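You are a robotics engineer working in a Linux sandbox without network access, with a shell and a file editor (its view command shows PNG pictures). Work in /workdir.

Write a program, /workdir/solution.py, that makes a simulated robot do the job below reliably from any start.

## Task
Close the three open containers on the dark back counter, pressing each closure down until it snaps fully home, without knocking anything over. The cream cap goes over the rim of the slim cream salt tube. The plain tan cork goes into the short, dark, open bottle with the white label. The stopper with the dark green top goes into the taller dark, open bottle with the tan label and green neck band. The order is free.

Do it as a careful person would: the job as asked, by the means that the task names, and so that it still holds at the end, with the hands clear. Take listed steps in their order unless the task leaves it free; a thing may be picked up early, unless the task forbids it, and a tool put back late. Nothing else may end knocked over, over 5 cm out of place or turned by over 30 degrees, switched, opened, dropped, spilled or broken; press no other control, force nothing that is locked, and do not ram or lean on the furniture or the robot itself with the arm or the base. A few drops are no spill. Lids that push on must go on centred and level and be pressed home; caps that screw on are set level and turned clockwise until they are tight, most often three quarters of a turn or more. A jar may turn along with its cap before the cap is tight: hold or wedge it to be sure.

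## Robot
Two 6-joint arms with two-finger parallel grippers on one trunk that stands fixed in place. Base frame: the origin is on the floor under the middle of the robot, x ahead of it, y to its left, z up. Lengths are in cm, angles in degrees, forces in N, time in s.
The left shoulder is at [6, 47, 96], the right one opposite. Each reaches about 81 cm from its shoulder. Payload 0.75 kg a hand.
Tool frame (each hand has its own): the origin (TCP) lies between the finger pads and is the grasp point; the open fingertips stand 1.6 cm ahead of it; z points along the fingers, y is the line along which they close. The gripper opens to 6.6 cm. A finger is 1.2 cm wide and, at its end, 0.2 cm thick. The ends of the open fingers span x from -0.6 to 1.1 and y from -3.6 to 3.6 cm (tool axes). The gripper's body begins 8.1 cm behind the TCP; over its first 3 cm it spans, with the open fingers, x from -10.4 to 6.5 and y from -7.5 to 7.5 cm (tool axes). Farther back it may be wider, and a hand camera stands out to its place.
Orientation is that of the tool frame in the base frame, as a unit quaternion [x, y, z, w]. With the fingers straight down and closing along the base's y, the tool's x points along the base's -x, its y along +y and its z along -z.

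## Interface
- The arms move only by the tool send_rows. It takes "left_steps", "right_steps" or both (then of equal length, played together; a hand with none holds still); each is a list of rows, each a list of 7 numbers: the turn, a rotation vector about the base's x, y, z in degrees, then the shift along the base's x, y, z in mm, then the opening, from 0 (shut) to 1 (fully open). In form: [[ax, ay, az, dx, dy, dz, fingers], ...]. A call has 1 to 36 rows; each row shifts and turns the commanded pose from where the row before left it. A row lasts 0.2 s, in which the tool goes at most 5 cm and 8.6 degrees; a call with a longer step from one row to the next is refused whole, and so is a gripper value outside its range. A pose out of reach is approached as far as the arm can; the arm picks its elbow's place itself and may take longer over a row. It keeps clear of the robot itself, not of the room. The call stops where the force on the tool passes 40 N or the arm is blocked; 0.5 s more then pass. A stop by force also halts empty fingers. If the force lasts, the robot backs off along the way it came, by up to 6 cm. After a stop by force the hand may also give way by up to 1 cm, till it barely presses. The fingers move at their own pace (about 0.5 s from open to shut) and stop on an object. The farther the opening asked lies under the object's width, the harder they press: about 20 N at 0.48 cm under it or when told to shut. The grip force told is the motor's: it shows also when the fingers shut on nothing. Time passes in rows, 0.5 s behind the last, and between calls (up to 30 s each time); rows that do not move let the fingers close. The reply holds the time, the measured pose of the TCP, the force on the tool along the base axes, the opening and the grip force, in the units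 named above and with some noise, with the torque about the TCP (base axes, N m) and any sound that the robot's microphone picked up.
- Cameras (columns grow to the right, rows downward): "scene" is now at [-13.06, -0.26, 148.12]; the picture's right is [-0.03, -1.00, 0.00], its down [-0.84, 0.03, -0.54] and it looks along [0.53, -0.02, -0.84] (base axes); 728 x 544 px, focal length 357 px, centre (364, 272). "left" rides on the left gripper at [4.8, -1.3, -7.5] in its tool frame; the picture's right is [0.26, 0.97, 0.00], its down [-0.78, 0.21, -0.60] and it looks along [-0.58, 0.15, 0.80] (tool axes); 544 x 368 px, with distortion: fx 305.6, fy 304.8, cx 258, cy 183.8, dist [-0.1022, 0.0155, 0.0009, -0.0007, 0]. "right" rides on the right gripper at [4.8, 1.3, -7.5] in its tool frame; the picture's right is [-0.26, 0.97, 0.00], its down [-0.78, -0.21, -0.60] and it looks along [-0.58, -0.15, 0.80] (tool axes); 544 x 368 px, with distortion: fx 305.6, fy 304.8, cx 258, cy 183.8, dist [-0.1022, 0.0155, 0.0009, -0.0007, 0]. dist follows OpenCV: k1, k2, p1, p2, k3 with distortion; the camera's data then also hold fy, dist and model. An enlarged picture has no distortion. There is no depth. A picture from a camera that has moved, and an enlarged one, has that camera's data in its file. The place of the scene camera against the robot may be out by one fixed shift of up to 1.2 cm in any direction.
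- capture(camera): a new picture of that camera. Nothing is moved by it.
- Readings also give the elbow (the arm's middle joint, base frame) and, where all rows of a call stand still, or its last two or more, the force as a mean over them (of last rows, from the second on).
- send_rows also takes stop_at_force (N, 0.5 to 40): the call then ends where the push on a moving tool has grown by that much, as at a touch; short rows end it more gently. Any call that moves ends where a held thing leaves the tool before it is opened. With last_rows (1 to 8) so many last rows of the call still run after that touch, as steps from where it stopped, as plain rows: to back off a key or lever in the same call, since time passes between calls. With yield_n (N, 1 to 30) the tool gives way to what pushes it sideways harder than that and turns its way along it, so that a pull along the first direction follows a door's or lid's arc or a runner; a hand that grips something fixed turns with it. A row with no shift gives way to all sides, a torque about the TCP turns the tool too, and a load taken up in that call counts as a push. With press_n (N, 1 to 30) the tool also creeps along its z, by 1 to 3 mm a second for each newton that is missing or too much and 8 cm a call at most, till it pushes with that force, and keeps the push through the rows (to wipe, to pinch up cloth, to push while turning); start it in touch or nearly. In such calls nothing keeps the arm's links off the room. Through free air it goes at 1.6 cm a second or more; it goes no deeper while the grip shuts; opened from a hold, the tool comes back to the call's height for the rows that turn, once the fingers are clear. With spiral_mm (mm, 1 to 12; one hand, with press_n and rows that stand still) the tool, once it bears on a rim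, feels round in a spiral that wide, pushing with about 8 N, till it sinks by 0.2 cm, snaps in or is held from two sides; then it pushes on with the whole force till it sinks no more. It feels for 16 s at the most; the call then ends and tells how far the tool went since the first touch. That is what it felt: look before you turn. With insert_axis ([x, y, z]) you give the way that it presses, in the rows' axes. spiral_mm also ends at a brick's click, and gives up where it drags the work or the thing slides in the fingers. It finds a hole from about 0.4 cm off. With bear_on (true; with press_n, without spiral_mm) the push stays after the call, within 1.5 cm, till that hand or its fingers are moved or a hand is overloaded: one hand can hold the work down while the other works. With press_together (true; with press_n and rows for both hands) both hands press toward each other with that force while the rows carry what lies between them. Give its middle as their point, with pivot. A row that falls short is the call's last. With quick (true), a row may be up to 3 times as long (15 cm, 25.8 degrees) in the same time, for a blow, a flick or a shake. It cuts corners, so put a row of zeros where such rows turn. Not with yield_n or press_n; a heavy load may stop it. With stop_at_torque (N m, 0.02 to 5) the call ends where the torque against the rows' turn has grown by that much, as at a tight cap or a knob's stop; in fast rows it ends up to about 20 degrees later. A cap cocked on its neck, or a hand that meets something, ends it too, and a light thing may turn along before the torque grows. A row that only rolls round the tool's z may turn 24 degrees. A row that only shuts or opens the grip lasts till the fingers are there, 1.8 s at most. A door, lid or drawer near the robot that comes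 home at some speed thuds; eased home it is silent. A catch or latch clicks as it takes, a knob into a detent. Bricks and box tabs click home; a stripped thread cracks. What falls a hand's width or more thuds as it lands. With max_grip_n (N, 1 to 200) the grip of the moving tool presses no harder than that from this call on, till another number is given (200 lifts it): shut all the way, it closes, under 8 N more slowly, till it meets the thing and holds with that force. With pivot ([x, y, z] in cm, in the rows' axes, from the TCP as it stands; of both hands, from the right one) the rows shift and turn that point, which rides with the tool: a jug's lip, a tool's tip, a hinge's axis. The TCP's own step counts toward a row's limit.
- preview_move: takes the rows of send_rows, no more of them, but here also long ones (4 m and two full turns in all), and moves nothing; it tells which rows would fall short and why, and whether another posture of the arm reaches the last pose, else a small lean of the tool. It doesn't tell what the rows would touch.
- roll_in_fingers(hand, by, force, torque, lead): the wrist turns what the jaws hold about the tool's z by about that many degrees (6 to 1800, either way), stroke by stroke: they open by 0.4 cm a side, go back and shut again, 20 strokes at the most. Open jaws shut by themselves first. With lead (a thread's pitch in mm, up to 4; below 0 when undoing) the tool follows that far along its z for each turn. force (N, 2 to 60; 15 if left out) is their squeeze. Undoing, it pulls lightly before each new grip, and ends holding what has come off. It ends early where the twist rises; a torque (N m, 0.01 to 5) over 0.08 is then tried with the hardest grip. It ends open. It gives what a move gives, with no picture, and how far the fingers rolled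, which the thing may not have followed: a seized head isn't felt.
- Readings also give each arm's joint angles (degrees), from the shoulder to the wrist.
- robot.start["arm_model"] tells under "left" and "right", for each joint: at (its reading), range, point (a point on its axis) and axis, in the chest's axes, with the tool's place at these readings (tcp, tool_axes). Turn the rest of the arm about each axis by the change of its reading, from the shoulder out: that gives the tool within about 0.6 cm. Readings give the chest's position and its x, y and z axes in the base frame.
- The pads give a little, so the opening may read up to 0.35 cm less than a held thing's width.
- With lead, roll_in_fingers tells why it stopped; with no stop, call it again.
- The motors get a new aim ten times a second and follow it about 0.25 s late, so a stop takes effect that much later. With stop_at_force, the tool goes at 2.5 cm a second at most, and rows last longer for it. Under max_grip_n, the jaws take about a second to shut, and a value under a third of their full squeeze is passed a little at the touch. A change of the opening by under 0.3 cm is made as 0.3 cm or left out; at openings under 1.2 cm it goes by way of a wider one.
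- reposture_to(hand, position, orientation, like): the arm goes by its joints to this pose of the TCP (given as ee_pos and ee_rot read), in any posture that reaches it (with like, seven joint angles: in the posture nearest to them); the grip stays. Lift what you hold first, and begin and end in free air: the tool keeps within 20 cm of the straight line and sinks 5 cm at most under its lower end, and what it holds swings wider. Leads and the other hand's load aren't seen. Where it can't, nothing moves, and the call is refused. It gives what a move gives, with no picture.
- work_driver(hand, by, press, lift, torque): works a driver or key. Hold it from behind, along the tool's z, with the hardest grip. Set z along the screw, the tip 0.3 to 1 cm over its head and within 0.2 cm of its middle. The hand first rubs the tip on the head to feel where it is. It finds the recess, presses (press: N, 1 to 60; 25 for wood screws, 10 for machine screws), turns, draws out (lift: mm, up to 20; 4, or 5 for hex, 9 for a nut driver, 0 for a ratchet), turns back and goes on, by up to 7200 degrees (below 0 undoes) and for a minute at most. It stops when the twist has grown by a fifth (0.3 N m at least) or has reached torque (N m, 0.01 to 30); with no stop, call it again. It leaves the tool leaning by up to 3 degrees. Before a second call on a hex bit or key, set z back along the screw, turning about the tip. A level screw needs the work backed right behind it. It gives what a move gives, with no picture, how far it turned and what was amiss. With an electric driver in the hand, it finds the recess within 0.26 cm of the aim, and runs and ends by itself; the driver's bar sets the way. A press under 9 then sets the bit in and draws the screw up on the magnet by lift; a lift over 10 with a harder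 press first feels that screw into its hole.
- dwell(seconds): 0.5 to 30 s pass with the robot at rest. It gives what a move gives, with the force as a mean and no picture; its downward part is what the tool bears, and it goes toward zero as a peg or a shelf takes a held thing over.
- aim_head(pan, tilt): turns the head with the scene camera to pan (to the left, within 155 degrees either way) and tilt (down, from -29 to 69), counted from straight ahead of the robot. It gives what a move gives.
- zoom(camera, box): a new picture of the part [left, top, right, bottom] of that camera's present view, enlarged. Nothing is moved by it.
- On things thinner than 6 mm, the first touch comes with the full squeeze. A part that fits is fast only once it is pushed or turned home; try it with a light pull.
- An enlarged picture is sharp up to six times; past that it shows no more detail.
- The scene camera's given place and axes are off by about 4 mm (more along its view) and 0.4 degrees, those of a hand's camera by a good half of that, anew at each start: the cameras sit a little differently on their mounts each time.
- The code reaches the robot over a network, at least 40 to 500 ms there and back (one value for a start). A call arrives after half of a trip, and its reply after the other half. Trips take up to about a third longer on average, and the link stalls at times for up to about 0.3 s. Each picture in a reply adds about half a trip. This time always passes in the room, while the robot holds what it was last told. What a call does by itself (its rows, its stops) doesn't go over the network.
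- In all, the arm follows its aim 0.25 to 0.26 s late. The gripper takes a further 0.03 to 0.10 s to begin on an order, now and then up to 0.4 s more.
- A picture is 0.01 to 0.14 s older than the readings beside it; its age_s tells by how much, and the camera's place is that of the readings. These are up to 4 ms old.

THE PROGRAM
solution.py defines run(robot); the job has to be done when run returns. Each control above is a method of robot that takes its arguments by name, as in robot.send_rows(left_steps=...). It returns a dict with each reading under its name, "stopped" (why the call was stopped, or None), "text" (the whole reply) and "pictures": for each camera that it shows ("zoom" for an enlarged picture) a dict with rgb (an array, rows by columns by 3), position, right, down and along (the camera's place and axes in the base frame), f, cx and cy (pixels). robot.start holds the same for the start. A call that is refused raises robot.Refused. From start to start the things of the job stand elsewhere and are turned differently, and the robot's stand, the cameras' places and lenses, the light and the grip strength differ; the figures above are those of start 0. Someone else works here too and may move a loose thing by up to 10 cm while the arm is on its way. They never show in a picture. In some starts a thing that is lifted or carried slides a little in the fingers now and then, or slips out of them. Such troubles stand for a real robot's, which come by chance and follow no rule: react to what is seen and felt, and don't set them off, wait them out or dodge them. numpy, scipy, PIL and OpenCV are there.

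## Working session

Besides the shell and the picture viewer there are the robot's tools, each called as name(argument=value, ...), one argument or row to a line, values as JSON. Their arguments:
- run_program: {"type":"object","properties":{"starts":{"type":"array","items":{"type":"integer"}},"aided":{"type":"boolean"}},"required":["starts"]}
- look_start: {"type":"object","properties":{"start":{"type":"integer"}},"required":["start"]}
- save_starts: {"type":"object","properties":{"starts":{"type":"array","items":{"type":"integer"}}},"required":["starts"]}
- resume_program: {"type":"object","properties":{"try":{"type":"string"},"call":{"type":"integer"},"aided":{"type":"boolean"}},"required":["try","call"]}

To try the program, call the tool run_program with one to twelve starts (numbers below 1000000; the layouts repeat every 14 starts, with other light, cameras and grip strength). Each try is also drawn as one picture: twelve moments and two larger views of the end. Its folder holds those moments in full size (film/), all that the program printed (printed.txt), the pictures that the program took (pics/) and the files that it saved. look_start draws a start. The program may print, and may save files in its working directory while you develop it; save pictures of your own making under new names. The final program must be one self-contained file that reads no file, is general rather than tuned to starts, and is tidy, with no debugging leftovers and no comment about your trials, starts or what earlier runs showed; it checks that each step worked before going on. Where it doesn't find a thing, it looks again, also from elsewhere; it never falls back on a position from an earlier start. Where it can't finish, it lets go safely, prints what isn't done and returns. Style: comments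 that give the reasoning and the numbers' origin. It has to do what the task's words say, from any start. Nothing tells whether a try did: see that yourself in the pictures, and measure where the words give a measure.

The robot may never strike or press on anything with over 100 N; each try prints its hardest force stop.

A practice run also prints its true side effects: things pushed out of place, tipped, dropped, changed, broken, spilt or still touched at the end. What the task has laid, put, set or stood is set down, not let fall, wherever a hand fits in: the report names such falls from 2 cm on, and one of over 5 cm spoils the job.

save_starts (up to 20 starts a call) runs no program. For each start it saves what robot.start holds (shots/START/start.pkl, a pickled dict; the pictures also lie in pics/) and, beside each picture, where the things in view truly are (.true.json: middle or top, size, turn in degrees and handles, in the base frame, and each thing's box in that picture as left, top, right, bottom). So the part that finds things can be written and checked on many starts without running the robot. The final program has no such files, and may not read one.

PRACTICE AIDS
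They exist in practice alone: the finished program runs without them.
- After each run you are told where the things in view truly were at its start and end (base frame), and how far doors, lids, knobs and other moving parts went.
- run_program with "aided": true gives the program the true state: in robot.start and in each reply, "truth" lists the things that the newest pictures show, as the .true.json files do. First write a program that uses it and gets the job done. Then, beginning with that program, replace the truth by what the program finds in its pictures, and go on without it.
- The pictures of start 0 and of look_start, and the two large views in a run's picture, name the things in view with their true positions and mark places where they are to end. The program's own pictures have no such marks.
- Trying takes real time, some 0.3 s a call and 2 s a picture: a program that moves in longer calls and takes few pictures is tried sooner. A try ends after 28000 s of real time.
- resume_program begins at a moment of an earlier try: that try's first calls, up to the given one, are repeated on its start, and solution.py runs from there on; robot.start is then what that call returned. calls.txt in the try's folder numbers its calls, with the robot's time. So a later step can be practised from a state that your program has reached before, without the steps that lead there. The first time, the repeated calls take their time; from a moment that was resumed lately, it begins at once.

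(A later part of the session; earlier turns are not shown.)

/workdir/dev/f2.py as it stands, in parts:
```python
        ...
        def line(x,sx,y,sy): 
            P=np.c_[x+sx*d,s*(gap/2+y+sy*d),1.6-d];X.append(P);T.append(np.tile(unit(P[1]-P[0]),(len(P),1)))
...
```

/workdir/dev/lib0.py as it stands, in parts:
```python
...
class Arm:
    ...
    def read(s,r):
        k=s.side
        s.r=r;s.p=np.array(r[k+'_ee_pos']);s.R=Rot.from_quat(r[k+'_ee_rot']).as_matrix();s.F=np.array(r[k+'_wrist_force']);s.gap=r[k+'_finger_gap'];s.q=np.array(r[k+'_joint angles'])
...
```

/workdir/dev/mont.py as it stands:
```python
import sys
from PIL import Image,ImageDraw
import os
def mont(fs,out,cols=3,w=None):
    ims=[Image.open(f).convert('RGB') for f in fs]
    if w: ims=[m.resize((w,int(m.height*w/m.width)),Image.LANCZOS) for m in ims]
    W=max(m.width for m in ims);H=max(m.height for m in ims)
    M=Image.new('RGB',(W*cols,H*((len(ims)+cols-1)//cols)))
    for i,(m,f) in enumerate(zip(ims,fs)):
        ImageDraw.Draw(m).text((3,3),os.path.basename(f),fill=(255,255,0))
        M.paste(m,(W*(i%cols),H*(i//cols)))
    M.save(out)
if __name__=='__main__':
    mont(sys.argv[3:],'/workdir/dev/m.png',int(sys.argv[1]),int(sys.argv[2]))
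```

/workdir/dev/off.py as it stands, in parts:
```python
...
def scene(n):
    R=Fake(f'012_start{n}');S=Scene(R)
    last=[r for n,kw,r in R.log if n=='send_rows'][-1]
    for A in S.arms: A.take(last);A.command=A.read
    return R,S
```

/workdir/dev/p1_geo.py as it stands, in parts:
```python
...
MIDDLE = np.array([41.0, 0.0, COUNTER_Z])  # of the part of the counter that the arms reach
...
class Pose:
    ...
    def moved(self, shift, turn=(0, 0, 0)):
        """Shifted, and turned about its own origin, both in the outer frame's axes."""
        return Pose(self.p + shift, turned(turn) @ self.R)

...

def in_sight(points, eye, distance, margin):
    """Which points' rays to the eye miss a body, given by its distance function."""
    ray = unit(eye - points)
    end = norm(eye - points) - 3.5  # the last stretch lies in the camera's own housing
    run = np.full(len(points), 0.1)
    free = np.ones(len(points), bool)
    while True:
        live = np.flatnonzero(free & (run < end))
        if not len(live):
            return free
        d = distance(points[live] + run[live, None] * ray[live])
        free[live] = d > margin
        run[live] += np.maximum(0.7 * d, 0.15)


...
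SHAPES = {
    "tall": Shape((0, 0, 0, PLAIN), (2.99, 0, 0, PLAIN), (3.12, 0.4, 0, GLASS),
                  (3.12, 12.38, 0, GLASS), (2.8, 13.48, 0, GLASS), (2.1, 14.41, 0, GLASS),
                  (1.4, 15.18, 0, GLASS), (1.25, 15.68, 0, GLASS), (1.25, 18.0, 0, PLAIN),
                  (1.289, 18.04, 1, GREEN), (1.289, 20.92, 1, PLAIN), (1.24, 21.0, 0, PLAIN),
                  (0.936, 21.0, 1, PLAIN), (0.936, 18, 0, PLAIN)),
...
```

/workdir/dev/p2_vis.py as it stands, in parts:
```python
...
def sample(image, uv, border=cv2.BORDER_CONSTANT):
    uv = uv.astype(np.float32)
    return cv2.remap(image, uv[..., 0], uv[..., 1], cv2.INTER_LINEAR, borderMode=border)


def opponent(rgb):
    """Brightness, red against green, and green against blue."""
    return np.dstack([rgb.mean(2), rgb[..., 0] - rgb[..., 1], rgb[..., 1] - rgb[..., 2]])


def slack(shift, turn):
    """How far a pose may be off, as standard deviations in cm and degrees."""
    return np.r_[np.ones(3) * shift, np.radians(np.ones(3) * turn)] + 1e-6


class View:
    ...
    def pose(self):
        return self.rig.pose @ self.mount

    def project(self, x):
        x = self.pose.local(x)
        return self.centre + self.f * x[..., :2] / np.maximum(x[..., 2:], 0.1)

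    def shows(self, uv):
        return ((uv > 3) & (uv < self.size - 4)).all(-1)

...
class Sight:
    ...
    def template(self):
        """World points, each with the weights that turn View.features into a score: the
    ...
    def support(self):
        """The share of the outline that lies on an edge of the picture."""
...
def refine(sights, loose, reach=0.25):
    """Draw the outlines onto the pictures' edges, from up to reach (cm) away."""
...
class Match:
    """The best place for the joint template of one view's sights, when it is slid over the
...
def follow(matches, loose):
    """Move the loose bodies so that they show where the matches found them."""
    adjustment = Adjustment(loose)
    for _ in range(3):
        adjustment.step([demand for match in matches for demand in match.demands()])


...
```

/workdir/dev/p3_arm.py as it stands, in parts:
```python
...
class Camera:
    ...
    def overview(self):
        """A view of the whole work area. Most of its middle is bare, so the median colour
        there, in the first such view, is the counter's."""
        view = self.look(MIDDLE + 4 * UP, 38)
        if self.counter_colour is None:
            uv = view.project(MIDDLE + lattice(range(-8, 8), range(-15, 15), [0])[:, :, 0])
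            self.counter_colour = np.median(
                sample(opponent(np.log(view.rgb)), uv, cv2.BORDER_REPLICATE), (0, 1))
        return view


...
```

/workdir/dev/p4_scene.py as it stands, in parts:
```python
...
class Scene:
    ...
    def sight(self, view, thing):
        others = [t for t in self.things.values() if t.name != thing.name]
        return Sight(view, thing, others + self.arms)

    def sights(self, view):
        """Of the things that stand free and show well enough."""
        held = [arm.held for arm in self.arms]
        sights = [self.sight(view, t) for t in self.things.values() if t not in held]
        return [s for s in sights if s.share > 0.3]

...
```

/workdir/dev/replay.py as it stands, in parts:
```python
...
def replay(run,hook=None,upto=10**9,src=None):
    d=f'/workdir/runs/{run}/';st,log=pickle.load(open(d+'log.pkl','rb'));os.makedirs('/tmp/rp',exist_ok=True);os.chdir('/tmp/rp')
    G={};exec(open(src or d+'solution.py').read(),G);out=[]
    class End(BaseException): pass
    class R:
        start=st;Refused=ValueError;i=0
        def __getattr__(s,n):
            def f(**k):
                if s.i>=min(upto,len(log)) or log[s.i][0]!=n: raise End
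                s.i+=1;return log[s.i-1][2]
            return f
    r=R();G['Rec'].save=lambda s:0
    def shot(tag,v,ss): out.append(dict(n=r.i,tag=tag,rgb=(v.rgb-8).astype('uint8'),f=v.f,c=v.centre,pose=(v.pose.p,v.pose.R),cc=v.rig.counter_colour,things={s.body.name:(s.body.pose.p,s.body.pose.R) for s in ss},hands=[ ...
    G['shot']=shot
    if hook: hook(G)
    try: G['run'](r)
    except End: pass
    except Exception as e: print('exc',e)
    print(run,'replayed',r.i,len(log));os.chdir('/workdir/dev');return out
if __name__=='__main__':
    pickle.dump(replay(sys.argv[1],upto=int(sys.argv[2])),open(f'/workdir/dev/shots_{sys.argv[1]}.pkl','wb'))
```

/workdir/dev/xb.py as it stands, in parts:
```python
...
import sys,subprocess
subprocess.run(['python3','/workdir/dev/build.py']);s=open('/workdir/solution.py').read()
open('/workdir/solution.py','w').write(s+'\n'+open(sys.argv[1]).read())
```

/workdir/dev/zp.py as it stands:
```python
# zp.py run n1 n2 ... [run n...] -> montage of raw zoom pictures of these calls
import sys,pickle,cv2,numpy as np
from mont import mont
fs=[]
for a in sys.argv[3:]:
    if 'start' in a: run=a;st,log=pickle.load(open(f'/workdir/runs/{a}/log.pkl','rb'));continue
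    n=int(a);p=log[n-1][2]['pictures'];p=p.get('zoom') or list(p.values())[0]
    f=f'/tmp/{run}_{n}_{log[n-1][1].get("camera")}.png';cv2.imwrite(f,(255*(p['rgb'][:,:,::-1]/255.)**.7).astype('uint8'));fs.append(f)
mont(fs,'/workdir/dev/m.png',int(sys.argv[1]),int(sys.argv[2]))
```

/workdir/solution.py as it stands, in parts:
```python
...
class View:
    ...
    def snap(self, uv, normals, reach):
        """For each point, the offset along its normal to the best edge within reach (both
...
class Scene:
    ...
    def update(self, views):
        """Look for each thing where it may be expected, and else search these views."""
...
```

View /workdir/dev/m.png

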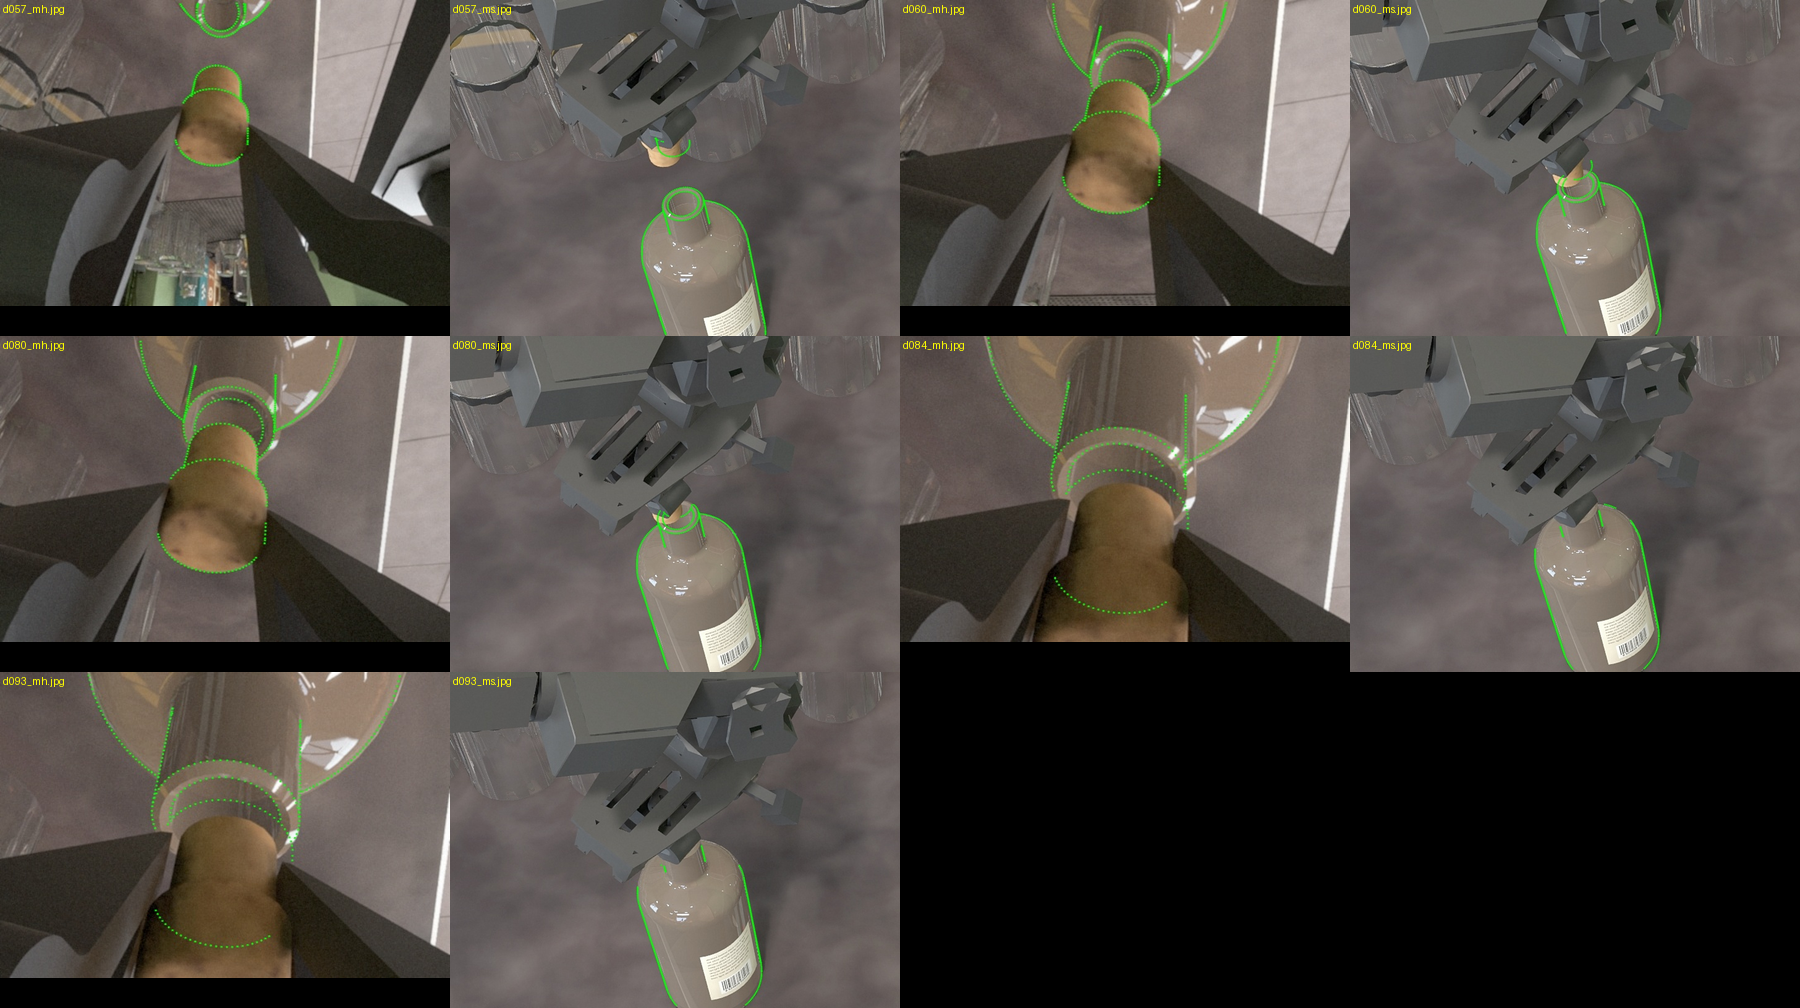

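```bash
cd /workdir/dev
cat > snap.py <<'E'
# states.pkl per run: scene state before each zoom; restore() rebuilds it under the present code
import sys,pickle,os,glob,numpy as np,functools
sys.path.insert(0,'/workdir/dev')
STATE='''
def state(sc,n):
    import sys
    f=sys._getframe();st=[];loc={}
    while f:
        st.append(f.f_code.co_name)
        for k in('arm','closure','container'):
            if k not in loc and hasattr(f.f_locals.get(k),'name'): loc[k]=f.f_locals[k].name
        f=f.f_back
    P=lambda p:p and (p.p.copy(),p.R.copy())
    return dict(n=n,stack=st[2:10],loc=loc,head=(P(sc.head.pose),sc.head.counter_colour),clutter=np.array(sc.clutter.data),things={k:P(t.pose) for k,t in sc.things.items()},
      arms=[dict(poses={k:P(getattr(a,k)) for k in('pose','read','command','mount','grip')},held=a.held and a.held.name,**{k:np.copy(getattr(a,k)) if getattr(a,k) is not None else None for k in('gap','shift_error','wrist_error','counter_colour')}) for a in sc.arms])
'''
def make(run):
    from replay import replay
    out=[]
    def hook(G):
        exec(STATE,G);S=[];i0=G['Scene'].__init__;l0=G['Camera'].look
        def init(s,r): i0(s,r);S.append(s)
        def look(s,*a): out.append(G['state'](S[0],G['ROBOT'].n+1));return l0(s,*a)
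        G['Scene'].__init__=init;G['Camera'].look=look
    replay(run,hook);pickle.dump(out,open(f'/workdir/runs/{run}/states.pkl','wb'))
@functools.lru_cache(1)
def load(run):
    d=f'/workdir/runs/{run}/';return pickle.load(open(d+'log.pkl','rb'))+(pickle.load(open(d+'states.pkl','rb')),)
def code(verbose=False):
    os.makedirs('/tmp/rp',exist_ok=True);os.chdir('/tmp/rp');G={}
    exec(compile(open('/workdir/solution.py').read(),'/workdir/solution.py','exec'),G)
    G['true']=lambda *a:'';G['dbg']=(lambda l,*a:print(*a)) if verbose else (lambda *a:0);G['shots']=[]
    def shot(tag,v,ss):
        if verbose: f=f'/tmp/rp/s{len(G["shots"]):02d}_{tag}.jpg';G['cv2'].imwrite(f,G['draw'](v,ss));G['shots'].append(f)
    G['shot']=shot;G['cv2'].setNumThreads(1);return G
def restore(G,run,n):
    start,log,states=load(run);s=[x for x in states if x['n']==n][0];P=lambda p:p and G['Pose'](*p)
    class R:
        Refused=ValueError;i=0
        def __getattr__(r,k):
            def f(**kw): r.i+=1;assert log[r.i-1][0]==k and log[r.i-1][1].get('camera')==kw.get('camera'),(k,r.i);return log[r.i-1][2]
            return f
    r=R();r.start=start;job=G['Job'](r);r.i=n-1;sc=job.scene;job.r=r;job.s=s
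    sc.head.pose,sc.head.counter_colour=P(s['head'][0]),s['head'][1];sc.clutter=G['KDTree'](s['clutter'])
    sc.things.update({k:G['Thing'](k,P(p)) for k,p in s['things'].items()})
    for a,d in zip(sc.arms,s['arms']):
        for k,v in d.items(): setattr(a,k,np.copy(v) if isinstance(v,np.ndarray) else v)
        for k,v in d['poses'].items(): setattr(a,k,P(v))
        a.gap=float(a.gap);a.held=d['held'] and sc.things[d['held']];a.posture=G['Posture'](a.shoulder,a.read)
    job.arm=s['loc'].get('arm') and sc.arms[s['loc']['arm']=='right']
    job.truth=lambda:functools.reduce(lambda a,b:{**a,**b},[G['tru'](x) for x in [start]+[l[2] for l in log[:r.i]]])
    return job
if __name__=='__main__':
    from multiprocessing import Pool
    Pool(4).map(make,[d.split('/')[-1] for a in sys.argv[1:] for d in glob.glob(f'/workdir/runs/{a}*')],1)
E
nproc; free -g | head -2; time python3 snap.py 017
```

```text
2
               total        used        free      shared  buff/cache   available
Mem:               3           0           2           0           1           3
Still running in the background as job /tmp/bash_jobs.1000/ce36fd952ddf (pid 3748).
```

```bash
kill -- -$(cat /tmp/bash_jobs.1000/ce36fd952ddf/pid); cat /tmp/bash_jobs.1000/ce36fd952ddf/std*; cd /workdir; ls -la runs/017*/*.pkl; df -h /workdir | tail -1
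```

```text
2
               total        used        free      shared  buff/cache   available
Mem:               3           0           2           0           1           3
-rw-r--r-- 1 agent agent 125620197 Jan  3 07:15 runs/017_start1/log.pkl
-rw-r--r-- 1 agent agent  18610998 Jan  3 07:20 runs/017_start1/states.pkl
-rw-r--r-- 1 agent agent 190963396 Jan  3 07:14 runs/017_start10/log.pkl
-rw-r--r-- 1 agent agent  30272943 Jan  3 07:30 runs/017_start10/states.pkl
-rw-r--r-- 1 agent agent 149722802 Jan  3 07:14 runs/017_start2/log.pkl
-rw-r--r-- 1 agent agent  26771126 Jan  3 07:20 runs/017_start2/states.pkl
-rw-r--r-- 1 agent agent 191597214 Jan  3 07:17 runs/017_start3/log.pkl
-rw-r--r-- 1 agent agent 185692103 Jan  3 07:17 runs/017_start6/log.pkl
-rw-r--r-- 1 agent agent  26209006 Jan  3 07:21 runs/017_start6/states.pkl
-rw-r--r-- 1 agent agent 162385763 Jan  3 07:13 runs/017_start8/log.pkl
/dev/vda        252G  5.9G   76G   8% /
```

```bash
cd /workdir/dev; sed -i 's/clutter=np.array(sc.clutter.data)/clutter=np.int8(sc.clutter.data)/; s/^    from multiprocessing import Pool$//; s/    Pool(4).map(make,\(.*\),1)/    list(map(make,\1))/' snap.py
(timeout 500 python3 snap.py 017_start3 &  timeout 500 python3 snap.py 017_start8; wait)
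cat > u1.py <<'E'
# edge / paint sums of true things and of decoys in hand views
from snap import *
G=code();globals().update({k:v for k,v in G.items() if k[0].isupper() or k in('refine','slack','follow','norm')})
rng=np.random.default_rng(0);rows=[]
def parts(s,reach):
    best=[0,0,0]
    def lk(x):
        e=np.maximum(x[...,:2].sum(-1),0);p=x[...,2:].sum(-1);sc=e*(.5+.5*p);i=sc.argmax();best[:]=sc.flat[i],e.flat[i],p.flat[i];return sc
    G['likeness']=lk;m=Match([s],reach);follow([m],{s.body:slack(1,0)});refine([s],{s.body:slack(.15,1)},.15);return best+[s.support()]
for run in sys.argv[1:]:
    for s in load(run)[2]:
        cam=load(run)[1][s['n']-1][1]['camera']
        if cam=='scene' or not {'watch','sight_closure','sight_mouth'}&set(s['stack']) or 'inspect' in s['stack']: continue
        j=restore(G,run,s['n']);v=j.arm.look(MIDDLE,1)
        for g in j.scene.sights(v):
            if len(g.points)<8: continue
            t=g.body;p0=t.pose;rows.append((run,s['n'],t.name,1,g.share,*parts(g,1.5)))
            a=rng.uniform(0,7);t.pose=p0.moved(rng.uniform(5,10)*np.array([np.cos(a),np.sin(a),0]));g=j.scene.sight(v,t)
            if g.share>.3 and len(g.points)>=8: rows.append((run,s['n'],t.name,0,g.share,*parts(g,1.5)))
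            t.pose=p0
pickle.dump(rows,open('/workdir/dev/u1.pkl','wb'))
for name in SHAPES:
    for k in(1,0):
        a=np.array([r[5:] for r in rows if r[2]==name and r[3]==k]);q=(2,10,50) if k else (50,90,98)
        print(name,k,len(a),*[n+str(np.percentile(a[:,i],q)) for i,n in enumerate(('sc','edge','paint','sup'))])
E
time timeout 500 python3 u1.py 017_start{1,2,3,6,8,10}
```

```text
Setback with the stopper: the stopper is not under the hand
Setback with the stopper: the stopper is not under the hand
Setback with the stopper: the stopper is not under the hand
Setback with the stopper: the stopper is not under the hand
open: ['stopper']
017_start8 replayed 308 308
Setback with the cork: the fingers missed the cork
Setback with the cork: the fingers missed the cork
Setback with the cork: the fingers missed the cork
open: ['cork']
017_start3 replayed 443 443
tall 1 92 sc[0.44 0.5  0.61] edge[0.52 0.56 0.66] paint[0.62 0.7  0.83] sup[0.57 0.71 0.85]
tall 0 59 sc[0.14 0.28 0.42] edge[0.25 0.38 0.44] paint[0.18 0.68 0.91] sup[0.34 0.49 0.67]
short 1 120 sc[0.31 0.38 0.49] edge[0.43 0.48 0.6 ] paint[0.2  0.33 0.66] sup[0.42 0.56 0.78]
short 0 96 sc[0.11 0.19 0.27] edge[0.2  0.31 0.4 ] paint[0.13 0.53 0.71] sup[0.31 0.5  0.63]
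tube 1 182 sc[0.36 0.4  0.64] edge[0.67 0.72 0.81] paint[0.   0.07 0.55] sup[0.82 0.9  0.97]
tube 0 123 sc[0.12 0.28 0.48] edge[0.22 0.41 0.57] paint[0.   0.75 0.96] sup[0.26 0.5  0.63]
cork 1 111 sc[0.36 0.46 0.74] edge[0.39 0.47 0.75] paint[0.65 0.87 0.97] sup[0.32 0.42 0.93]
cork 0 74 sc[0.13 0.21 0.31] edge[0.25 0.42 0.62] paint[0.   0.01 0.38] sup[0.4  0.62 0.73]
stopper 1 115 sc[0.15 0.31 0.49] edge[0.26 0.48 0.63] paint[0.01 0.19 0.69] sup[0.41 0.64 0.85]
stopper 0 74 sc[0.12 0.17 0.32] edge[0.23 0.35 0.56] paint[0.   0.01 0.3 ] sup[0.25 0.46 0.7 ]
cap 1 146 sc[0.45 0.54 0.69] edge[0.61 0.66 0.83] paint[0.34 0.5  0.74] sup[0.83 0.9  0.97]
cap 0 96 sc[0.13 0.28 0.4 ] edge[0.25 0.44 0.69] paint[0.   0.59 1.  ] sup[0.27 0.5  0.79]
real	0m38.537s
user	0m37.262s
sys	0m0.933s
```

```bash
cd /workdir/dev; cat > u2.py <<'E'
from snap import *
import cv2,collections
G=code();globals().update({k:v for k,v in G.items() if k[0].isupper() or k in('refine','slack','follow','norm','sample','opponent','in_sight')})
rng=np.random.default_rng(0);C=collections.defaultdict(list)
for run in sys.argv[1:]:
    for s in load(run)[2]:
        cam=load(run)[1][s['n']-1][1]['camera']
        if cam=='scene' or not {'watch','sight_closure','sight_mouth'}&set(s['stack']) or 'inspect' in s['stack']: continue
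        j=restore(G,run,s['n']);v=j.arm.look(MIDDLE,1)
        col=opponent(np.log(cv2.GaussianBlur(v.rgb,(0,0),1.3)))-v.rig.counter_colour
        for g in j.scene.sights(v):
            if len(g.points)<8: continue
            m=Match([g],1);follow([m],{g.body:slack(1,0)});refine([g],{g.body:slack(.15,1)},.15)
            if g.support()<.75: continue
            w,W=g.template();c=sample(col,v.project(w)[None])[0]
            for p in(2,3,4,5):
                x=c[W[:,p]>0]
                if len(x)>3: C[p].append(x[rng.integers(0,len(x),20)])
        w=np.c_[rng.uniform(30,48,200),rng.uniform(-12,16,200),np.full(200,74)];w=w[v.shows(v.project(w))]
        for b in list(j.scene.things.values())+j.scene.arms: w=w[in_sight(w,v.pose.p,b.distance,.5)]
        if len(w): C[0].append(sample(col,v.project(w[:30])[None])[0])
C={k:np.vstack(v) for k,v in C.items()};pickle.dump(C,open('/workdir/dev/u2.pkl','wb'))
im=np.full((600,1800,3),255,np.uint8);K={0:(0,0,0),2:(0,200,200),3:(0,100,255),4:(0,160,0),5:(255,0,0)};R=[(-1.8,2.2),(-.6,.6),(-.3,.9)]
for k,(a,b) in enumerate([(0,1),(0,2),(1,2)]):
    P=lambda x,y:(int(600*k+600*(x-R[a][0])/(R[a][1]-R[a][0])),int(600-600*(y-R[b][0])/(R[b][1]-R[b][0])))
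    for t in np.arange(-1.5,2.1,.5 if a==0 else .1):
        if R[a][0]<t<R[a][1]: cv2.line(im,P(t,-9),P(t,9),(220,)*3);cv2.putText(im,'%.1f'%t,P(t,R[b][0]+.02),0,.4,0)
    for t in np.arange(-.6,.9,.1): cv2.line(im,P(R[a][0],t),P(R[a][1],t),(220,)*3);cv2.putText(im,'%.1f'%t,P(R[a][0],t),0,.4,0)
    L=[(p,x) for p in C for x in C[p][rng.integers(0,len(C[p]),2500)]]
    for i in rng.permutation(len(L)): p,x=L[i];cv2.circle(im,P(x[a],x[b]),1,K[p],-1)
cv2.imwrite('/workdir/dev/m.png',im)
E
timeout 500 python3 u2.py 017_start{1,2,3,6,8,10}
```

```text
(no output)
```

View /workdir/dev/m.png

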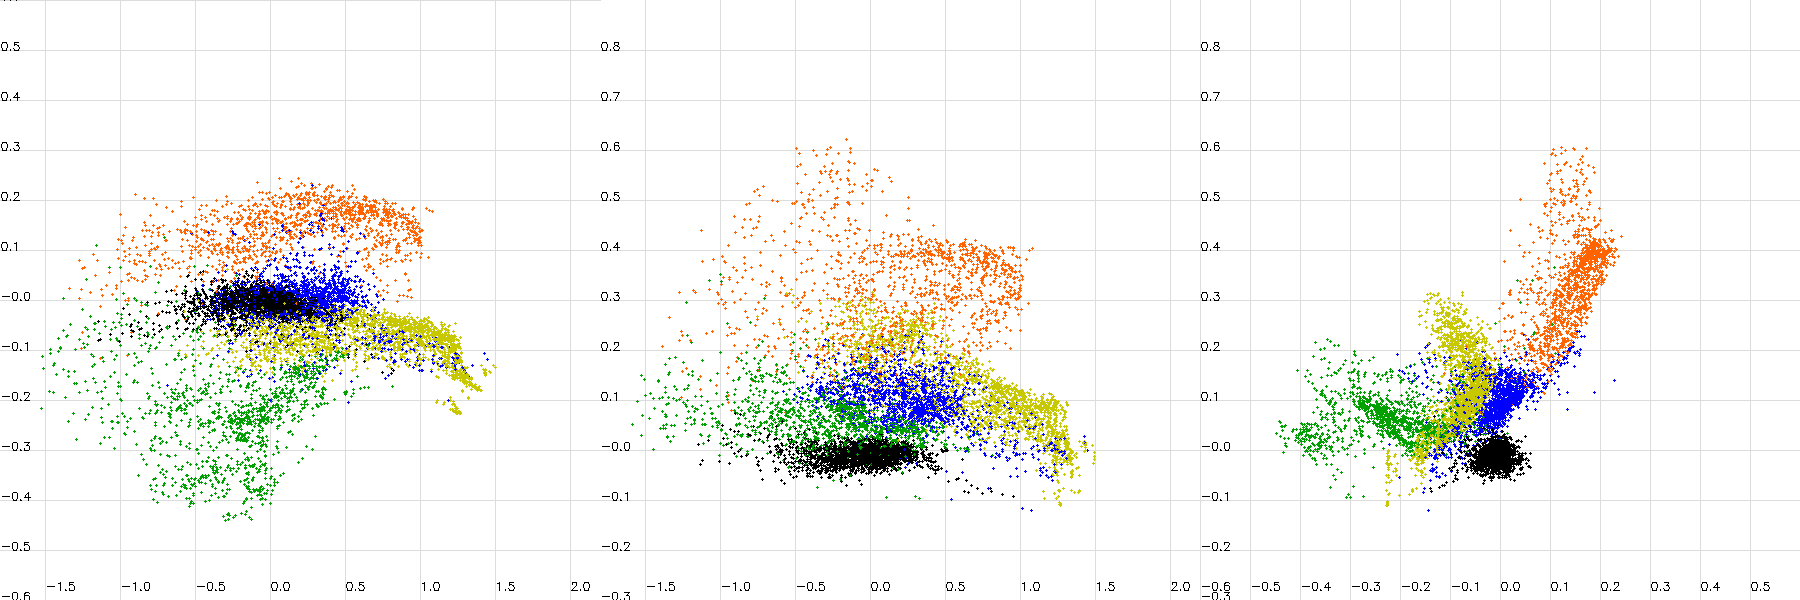

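```bash
cd /workdir; grep -E "held|#" runs/017_start2/dbg.txt | cut -c1-260 | tail -14; tail -4 runs/017_start2/dbg.txt | cut -c1-250; python3 - <<'E'
import pickle,numpy as np
st,log=pickle.load(open('runs/017_start2/log.pkl','rb'))
for i in list(range(166,299)):
    n,k,r=log[i-1]
    if n=='send_rows' and (i>280 or i%5==0): print(i,len(k['left_steps']),r['t'],r['left_ee_pos'],r['left_finger_gap'],r['left_gripper_force'],r['left_wrist_force'])
E
python3 dev/mont.py 4 400 runs/017_start2/d{169,225,281,294}_held.jpg
```

```text
 [42] held 0.72 [0.69 0.   3.63] [-0.19 -0.02 -0.98] [0.67 0.06 3.65] [-0.19 -0.01 -0.98] 2.0 cork[30.5, 16.9, 80.3]t1
 [52] held 0.74 [0.67 0.06 3.65] [-0.19 -0.01 -0.98] [0.67 0.05 3.64] [-0.19 -0.01 -0.98] 0.6 cork[30.4, 17.1, 94.1]t4
[118] # send_rows ['heard: snap']
 [169] held 0.48 [1.58 0.   3.4 ] [-0.5  -0.02 -0.86] [1.54 0.05 3.42] [-0.49 -0.01 -0.87] 1.1 stopper[32.0, 1.0, 79.8]t2
 [182] held 0.60 [1.54 0.05 3.42] [-0.49 -0.01 -0.87] [1.54 0.05 3.37] [-0.49 -0.02 -0.87] 1.0 stopper[41.6, -2.5, 101.8]t1
 [197] held 0.64 [1.54 0.05 3.37] [-0.49 -0.02 -0.87] [1.54 0.05 3.41] [-0.49 -0.01 -0.87] 19.9 stopper[22.1, 29.0, 103.5]t21
 [210] held 0.60 [1.54 0.05 3.41] [-0.49 -0.01 -0.87] [ 1.69 -0.    3.74] [-0.48  0.   -0.88] 1.6 stopper[41.3, -2.5, 101.4]t2
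 [225] held 0.66 [ 1.69 -0.    3.74] [-0.48  0.   -0.88] [1.69 0.01 3.77] [-0.48  0.   -0.87] 19.0 stopper[21.9, 28.7, 103.1]t19
 [238] held 0.67 [1.69 0.01 3.77] [-0.48  0.   -0.87] [1.69 0.   3.74] [-0.48 -0.   -0.88] 0.5 stopper[41.4, -2.9, 102.3]t1
 [253] held 0.67 [1.69 0.   3.74] [-0.48 -0.   -0.88] [1.69 0.01 3.78] [-0.48  0.   -0.87] 19.1 stopper[21.9, 28.6, 103.2]t20
 [266] held 0.68 [1.69 0.01 3.78] [-0.48  0.   -0.87] [1.7  0.   3.74] [-0.48 -0.   -0.88] 0.5 stopper[41.4, -2.7, 102.3]t1
 [281] held 0.66 [1.7  0.   3.74] [-0.48 -0.   -0.88] [1.69 0.   3.77] [-0.49  0.   -0.87] 18.9 stopper[21.8, 28.8, 103.2]t20
 [294] held 0.70 [1.69 0.   3.77] [-0.49  0.   -0.87] [1.7  0.   3.73] [-0.48  0.   -0.88] 0.8 stopper[41.5, -2.8, 102.3]t1
[298] # send_rows ['heard: thud', 'stopped in row 13 (left hand): the held thing left the tool; the commanded pose is now the measured one']
 [294] held 0.70 [1.69 0.   3.77] [-0.49  0.   -0.87] [1.7  0.   3.73] [-0.48  0.   -0.88] 0.8 stopper[41.5, -2.8, 102.3]t1
[296] SETBACK the tall is not under the hand
 [296] route 9.5 [ 42.  -2. 105.] [ 42.  -2. 105.] [ 22.  28. 106.] [ 22.  28. 106.]
[298] # send_rows ['heard: thud', 'stopped in row 13 (left hand): the held thing left the tool; the commanded pose is now the measured one']
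170 6 189.7 [32.75, 3.46, 89.52] 2.73 32.0 [1.2, -2.0, -9.0]
185 2 200.7 [41.96, -1.23, 103.66] 2.73 31.6 [5.4, -6.9, 6.5]
215 2 229.3 [22.08, 28.62, 105.67] 2.69 32.1 [8.2, -8.7, 3.3]
235 6 243.4 [41.79, -1.68, 104.5] 2.69 32.4 [-16.0, 21.6, -9.8]
260 6 263.6 [36.62, 5.76, 105.14] 2.69 32.0 [-10.8, 14.5, -6.9]
270 20 273.9 [22.0, 28.72, 105.77] 2.69 31.9 [7.0, -10.2, 4.4]
282 6 280.9 [26.83, 21.6, 105.82] 2.69 32.3 [-6.8, 8.6, -4.3]
285 6 283.7 [31.59, 13.95, 105.65] 2.69 31.2 [-8.0, 7.9, -2.9]
288 6 286.4 [36.78, 5.92, 105.38] 2.69 32.0 [-10.7, 14.9, -7.2]
291 6 289.1 [41.9, -1.56, 104.71] 2.69 32.2 [-17.1, 20.4, -9.7]
297 2 292.0 [41.9, -1.54, 104.55] 2.69 31.8 [5.1, -7.2, 7.5]
298 20 295.8 [28.5, 18.52, 104.8] 0.0 25.3 [-1.0, 0.0, -0.2]
```

View /workdir/dev/m.png

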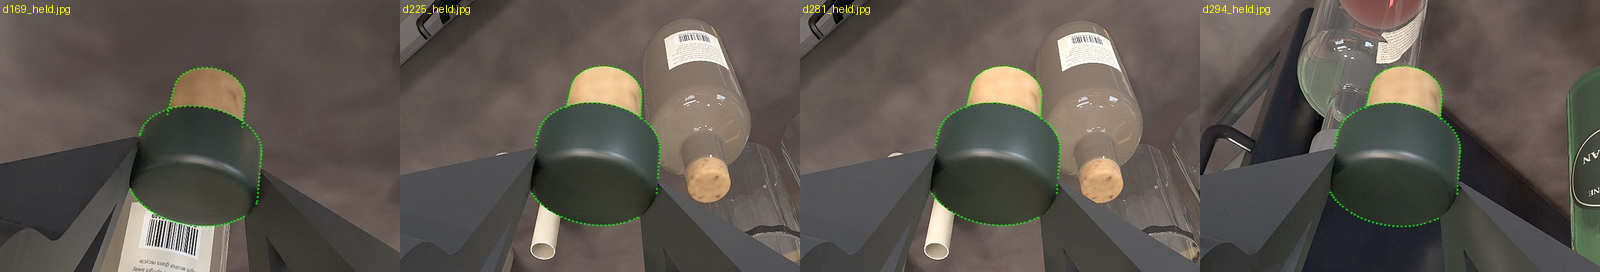

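```bash
cd /workdir; awk -F'[][]' '($2>=138 && $2<=149)||($2>=224 && $2<=230)' runs/017_start10/dbg.txt | cut -c1-420; python3 - <<'E'
import pickle,numpy as np
st,log=pickle.load(open('runs/017_start10/log.pkl','rb'))
print(st['arm_model']['right']['range'])
for i in range(139,149):
    n,k,r=log[i-1]
    if n=='send_rows': print(i,r['right_ee_pos'],r['right_joint angles'])
E
for s in 1 2 3 6 8 10; do grep -B1 -E "^\[[0-9]+\] (IN|PRESSED)" runs/017_start$s/dbg.txt | grep mouth | sed 's/mono.* st/st/; s/err.*\] \([a-z]*\)\[.* [a-z]*\[.*/\1/' | cut -c1-160; done; ls runs/017_start10/*doubt* | head -4 | xargs python3 dev/mont.py 2 700
```

```text
 [138] align right ['stopper 0.59']
  [138] [-0.61  0.86 -0.27] [-3.84 -1.21 -0.75]
 [138] pick look 0.68 [31.3  -9.69 75.5 ] stopper[32.0, -10.0, 75.5]t0
 [138] pick miss [0.04 0.04 0.12]
 [139] gap 2.7
 [141] held 0.55 [1.17 0.   3.65] [-0.36  0.01 -0.93] [ 1.17 -0.03  3.62] [-0.36  0.01 -0.93] 3.0 stopper[31.5, -11.0, 79.8]t3
[141] PLACE stopper 1.43 146/21
 [141] route 306.3 [ 31. -10.  82.] [ 31. -10.  87.] [ 26. -18. 105.] [ 26. -18. 105.]
 [144] align right ['tall 0.49', 'tube 0.81']
  [144] [-0.38  1.11 -0.48] [-3.67  0.71 -0.34]
 [147] align right ['tall 0.41']
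  [147] [-0.51  0.74 -0.37] [-3.65 -0.86 -0.45]
[148] # send_rows ['right hand out of reach, approached as far as the arm can: row 3 (row 3: joint 6 at its end (1 is at the shoulder); short by 0.6 cm and 4.0 degrees)']
[148] SETBACK the arm fell short
 [149] route 283.1 [ 29. -14.  98.] [ 29. -14.  98.] [ 22. -28. 106.] [ 22. -28. 106.]
 [226] align right ['stopper 0.68']
  [226] [-0.66  1.15  0.15] [-2.78 -0.63 -0.47]
 [229] align right ['tall 0.61', 'tube 0.89', 'stopper 0.56']
  [229] [-1.02  1.28  0.23] [-3.38 -1.42 -1.29]
 [229] doubt stopper
 [230] find stopper scene 0.28 [ 40.23 -25.3   75.5 ] stopper[26.8, -18.4, 95.0]t0
[230] PICK cap right 2.59 -24/40
 [230] route 4.3 [ 28.  -7. 101.] [ 28.  -7. 101.] [32. -1. 83.] [32. -1. 83.]
[[-175.0, 175.0], [-104.0, 70.0], [0.0, 0.0], [2.0, 178.0], [-175.0, 175.0], [-105.0, 126.0], [-175.0, 175.0]]
139 [31.88, -10.34, 78.1] [60.3, 43.4, 0.0, 80.6, -13.1, 71.7, 140.2]
140 [31.39, -11.2, 82.33] [60.5, 39.1, 0.0, 80.1, -13.2, 79.2, 138.6]
142 [30.97, -11.85, 85.6] [60.9, 36.8, 0.0, 78.5, -13.6, 86.0, 137.3]
145 [29.77, -13.74, 90.45] [56.4, 31.9, 0.0, 77.2, -4.1, 95.8, 164.6]
148 [29.47, -14.36, 92.16] [54.2, 30.7, 0.0, 76.2, 0.2, 99.6, 175.0]
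 [90] mouth 0.41 0.64 ['0.79/212', '0.90/81', '0.63/395', '0.94/35'] st [-0.02  0.1  -0.49] lean1.0 grip [1.24 0.03 3.54] cork
 [100] mouth 0.43 0.65 ['0.76/136', '0.96/70', '0.60/350', '0.95/20'] st [-0.01 -0.01 -1.64] lean1.2 grip [1.28 0.02 3.51] cork
 [228] mouth 0.47 0.75 ['0.89/246', '0.89/94', '0.84/446', '0.96/52'] stopper[40.3, -17.6, 95.9]t1 tall[40.3, -17.5, 84.5]t0
 [237] mouth 0.59 0.73 ['0.89/177', '0.87/93', '0.86/403', '0.92/50'] stopper[40.3, -17.6, 95.0]t1 tall[40.3, -17.5, 84.5]t0
 [338] mouth 0.88 0.95 ['1.00/52', '0.99/111', '1.00/141', '0.95/55'] st [-0.08  0.1  -0.58] lean0.6 grip [0.9  0.03 2.62] cap
 [346] mouth 0.91 0.90 ['0.95/43', '0.99/111', '1.00/128', '0.98/55'] st [ 0.03 -0.01 -1.46] lean0.9 grip [0.9  0.03 2.62] cap
 [110] mouth 0.66 0.58 ['0.83/200', '0.99/70', '0.66/423', '0.92/49'] st [-0.08  0.06 -0.48] lean1.6 grip [0.7  0.04 3.62] cork
 [121] mouth 0.67 0.62 ['0.91/135', '1.00/61', '0.58/397', '0.85/20'] st [-0.07  0.02 -1.75] lean2.0 grip [0.7  0.02 3.63] cork
 [84] mouth 0.31 0.78 ['0.59/199', '0.29/59', '0.96/308', '0.00/0'] st [-0.09  0.41 -1.08] lean2.2 grip [1.2  0.07 3.38] cork
 [93] mouth 0.33 0.78 ['0.69/195', '0.34/59', '0.98/284', '0.00/1'] st [ 0.14  0.79 -1.63] lean3.0 grip [1.27 0.07 3.27] cork
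 [202] mouth 0.53 0.77 ['0.84/260', '0.93/85', '0.89/440', '0.98/63'] stopper[40.6, -27.5, 95.9]t0 tall[40.6, -27.5, 84.5]t0
 [211] mouth 0.56 0.75 ['0.92/199', '0.94/86', '0.88/404', '0.91/64'] stopper[40.7, -27.5, 95.0]t0 tall[40.6, -27.5, 84.5]t0
 [285] mouth 0.46 0.88 ['1.00/51', '0.92/105', '0.95/133', '0.96/54'] st [-0.09 -0.1  -0.65] lean0.9 grip [ 0.63 -0.02  2.61] cap
 [294] mouth 0.49 0.85 ['0.91/44', '0.92/106', '0.80/117', '0.98/51'] st [ 0.03  0.09 -1.56] lean1.1 grip [ 0.63 -0.02  2.61] cap
 [81] mouth 0.40 0.42 ['0.65/175', '0.59/71', '0.22/438', '0.40/58'] st [ 0.04  0.36 -0.54] lean2.5 grip [0.45 0.01 3.58] cork
 [87] mouth 0.56 0.67 ['0.92/139', '0.97/35', '0.18/373', '0.40/48'] st [-0.12 -0.11 -1.87] lean4.6 grip [0.38 0.05 3.62] cork
 [233] mouth 0.33 0.87 ['1.00/53', '0.95/109', '1.00/143', '0.98/59'] st [-0.03 -0.13 -0.68] lean0.4 grip [0.85 0.01 2.64] cap
 [241] mouth 0.37 0.91 ['0.92/48', '0.96/109', '0.98/124', '0.98/59'] st [ 0.02  0.06 -1.57] lean0.8 grip [0.86 0.01 2.64] cap
 [82] mouth 0.50 0.64 ['0.82/214', '0.89/72', '0.73/350', '0.00/0'] st [-0.02  0.07 -0.53] lean0.3 grip [1.1  0.05 3.46] cork
 [91] mouth 0.47 0.67 ['0.84/160', '0.97/62', '0.71/293', '0.00/0'] st [-0.01  0.03 -1.59] lean0.7 grip [1.09 0.05 3.48] cork
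 [198] mouth 0.56 0.94 ['1.00/64', '0.94/111', '1.00/138', '0.99/77'] st [-0.07  0.02 -0.51] lean0.7 grip [0.8  0.01 2.58] cap
 [207] mouth 0.58 0.81 ['0.92/51', '0.94/109', '0.74/120', '1.00/78'] st [-0.04 -0.1  -1.55] lean1.1 grip [0.82 0.03 2.55] cap
 [79] mouth 0.74 0.63 ['0.89/183', '1.00/71', '0.73/385', '0.75/24'] st [-0.09  0.07 -0.65] lean0.5 grip [1.17 0.05 3.63] cork
 [92] mouth 0.77 0.63 ['0.78/159', '1.00/29', '0.66/350', '0.00/0'] st [-0.04  0.02 -1.7 ] lean2.5 grip [0.92 0.06 3.41] cork
 [194] mouth 0.58 0.70 ['0.88/237', '0.94/87', '0.72/487', '0.90/59'] stopper[26.7, -18.4, 96.0]t0 tall[26.8, -18.4, 84.5]t0
 [204] mouth 0.66 0.73 ['0.81/131', '0.94/87', '0.73/440', '0.89/55'] stopper[26.8, -18.4, 95.0]t0 tall[26.8, -18.4, 84.5]t0
```

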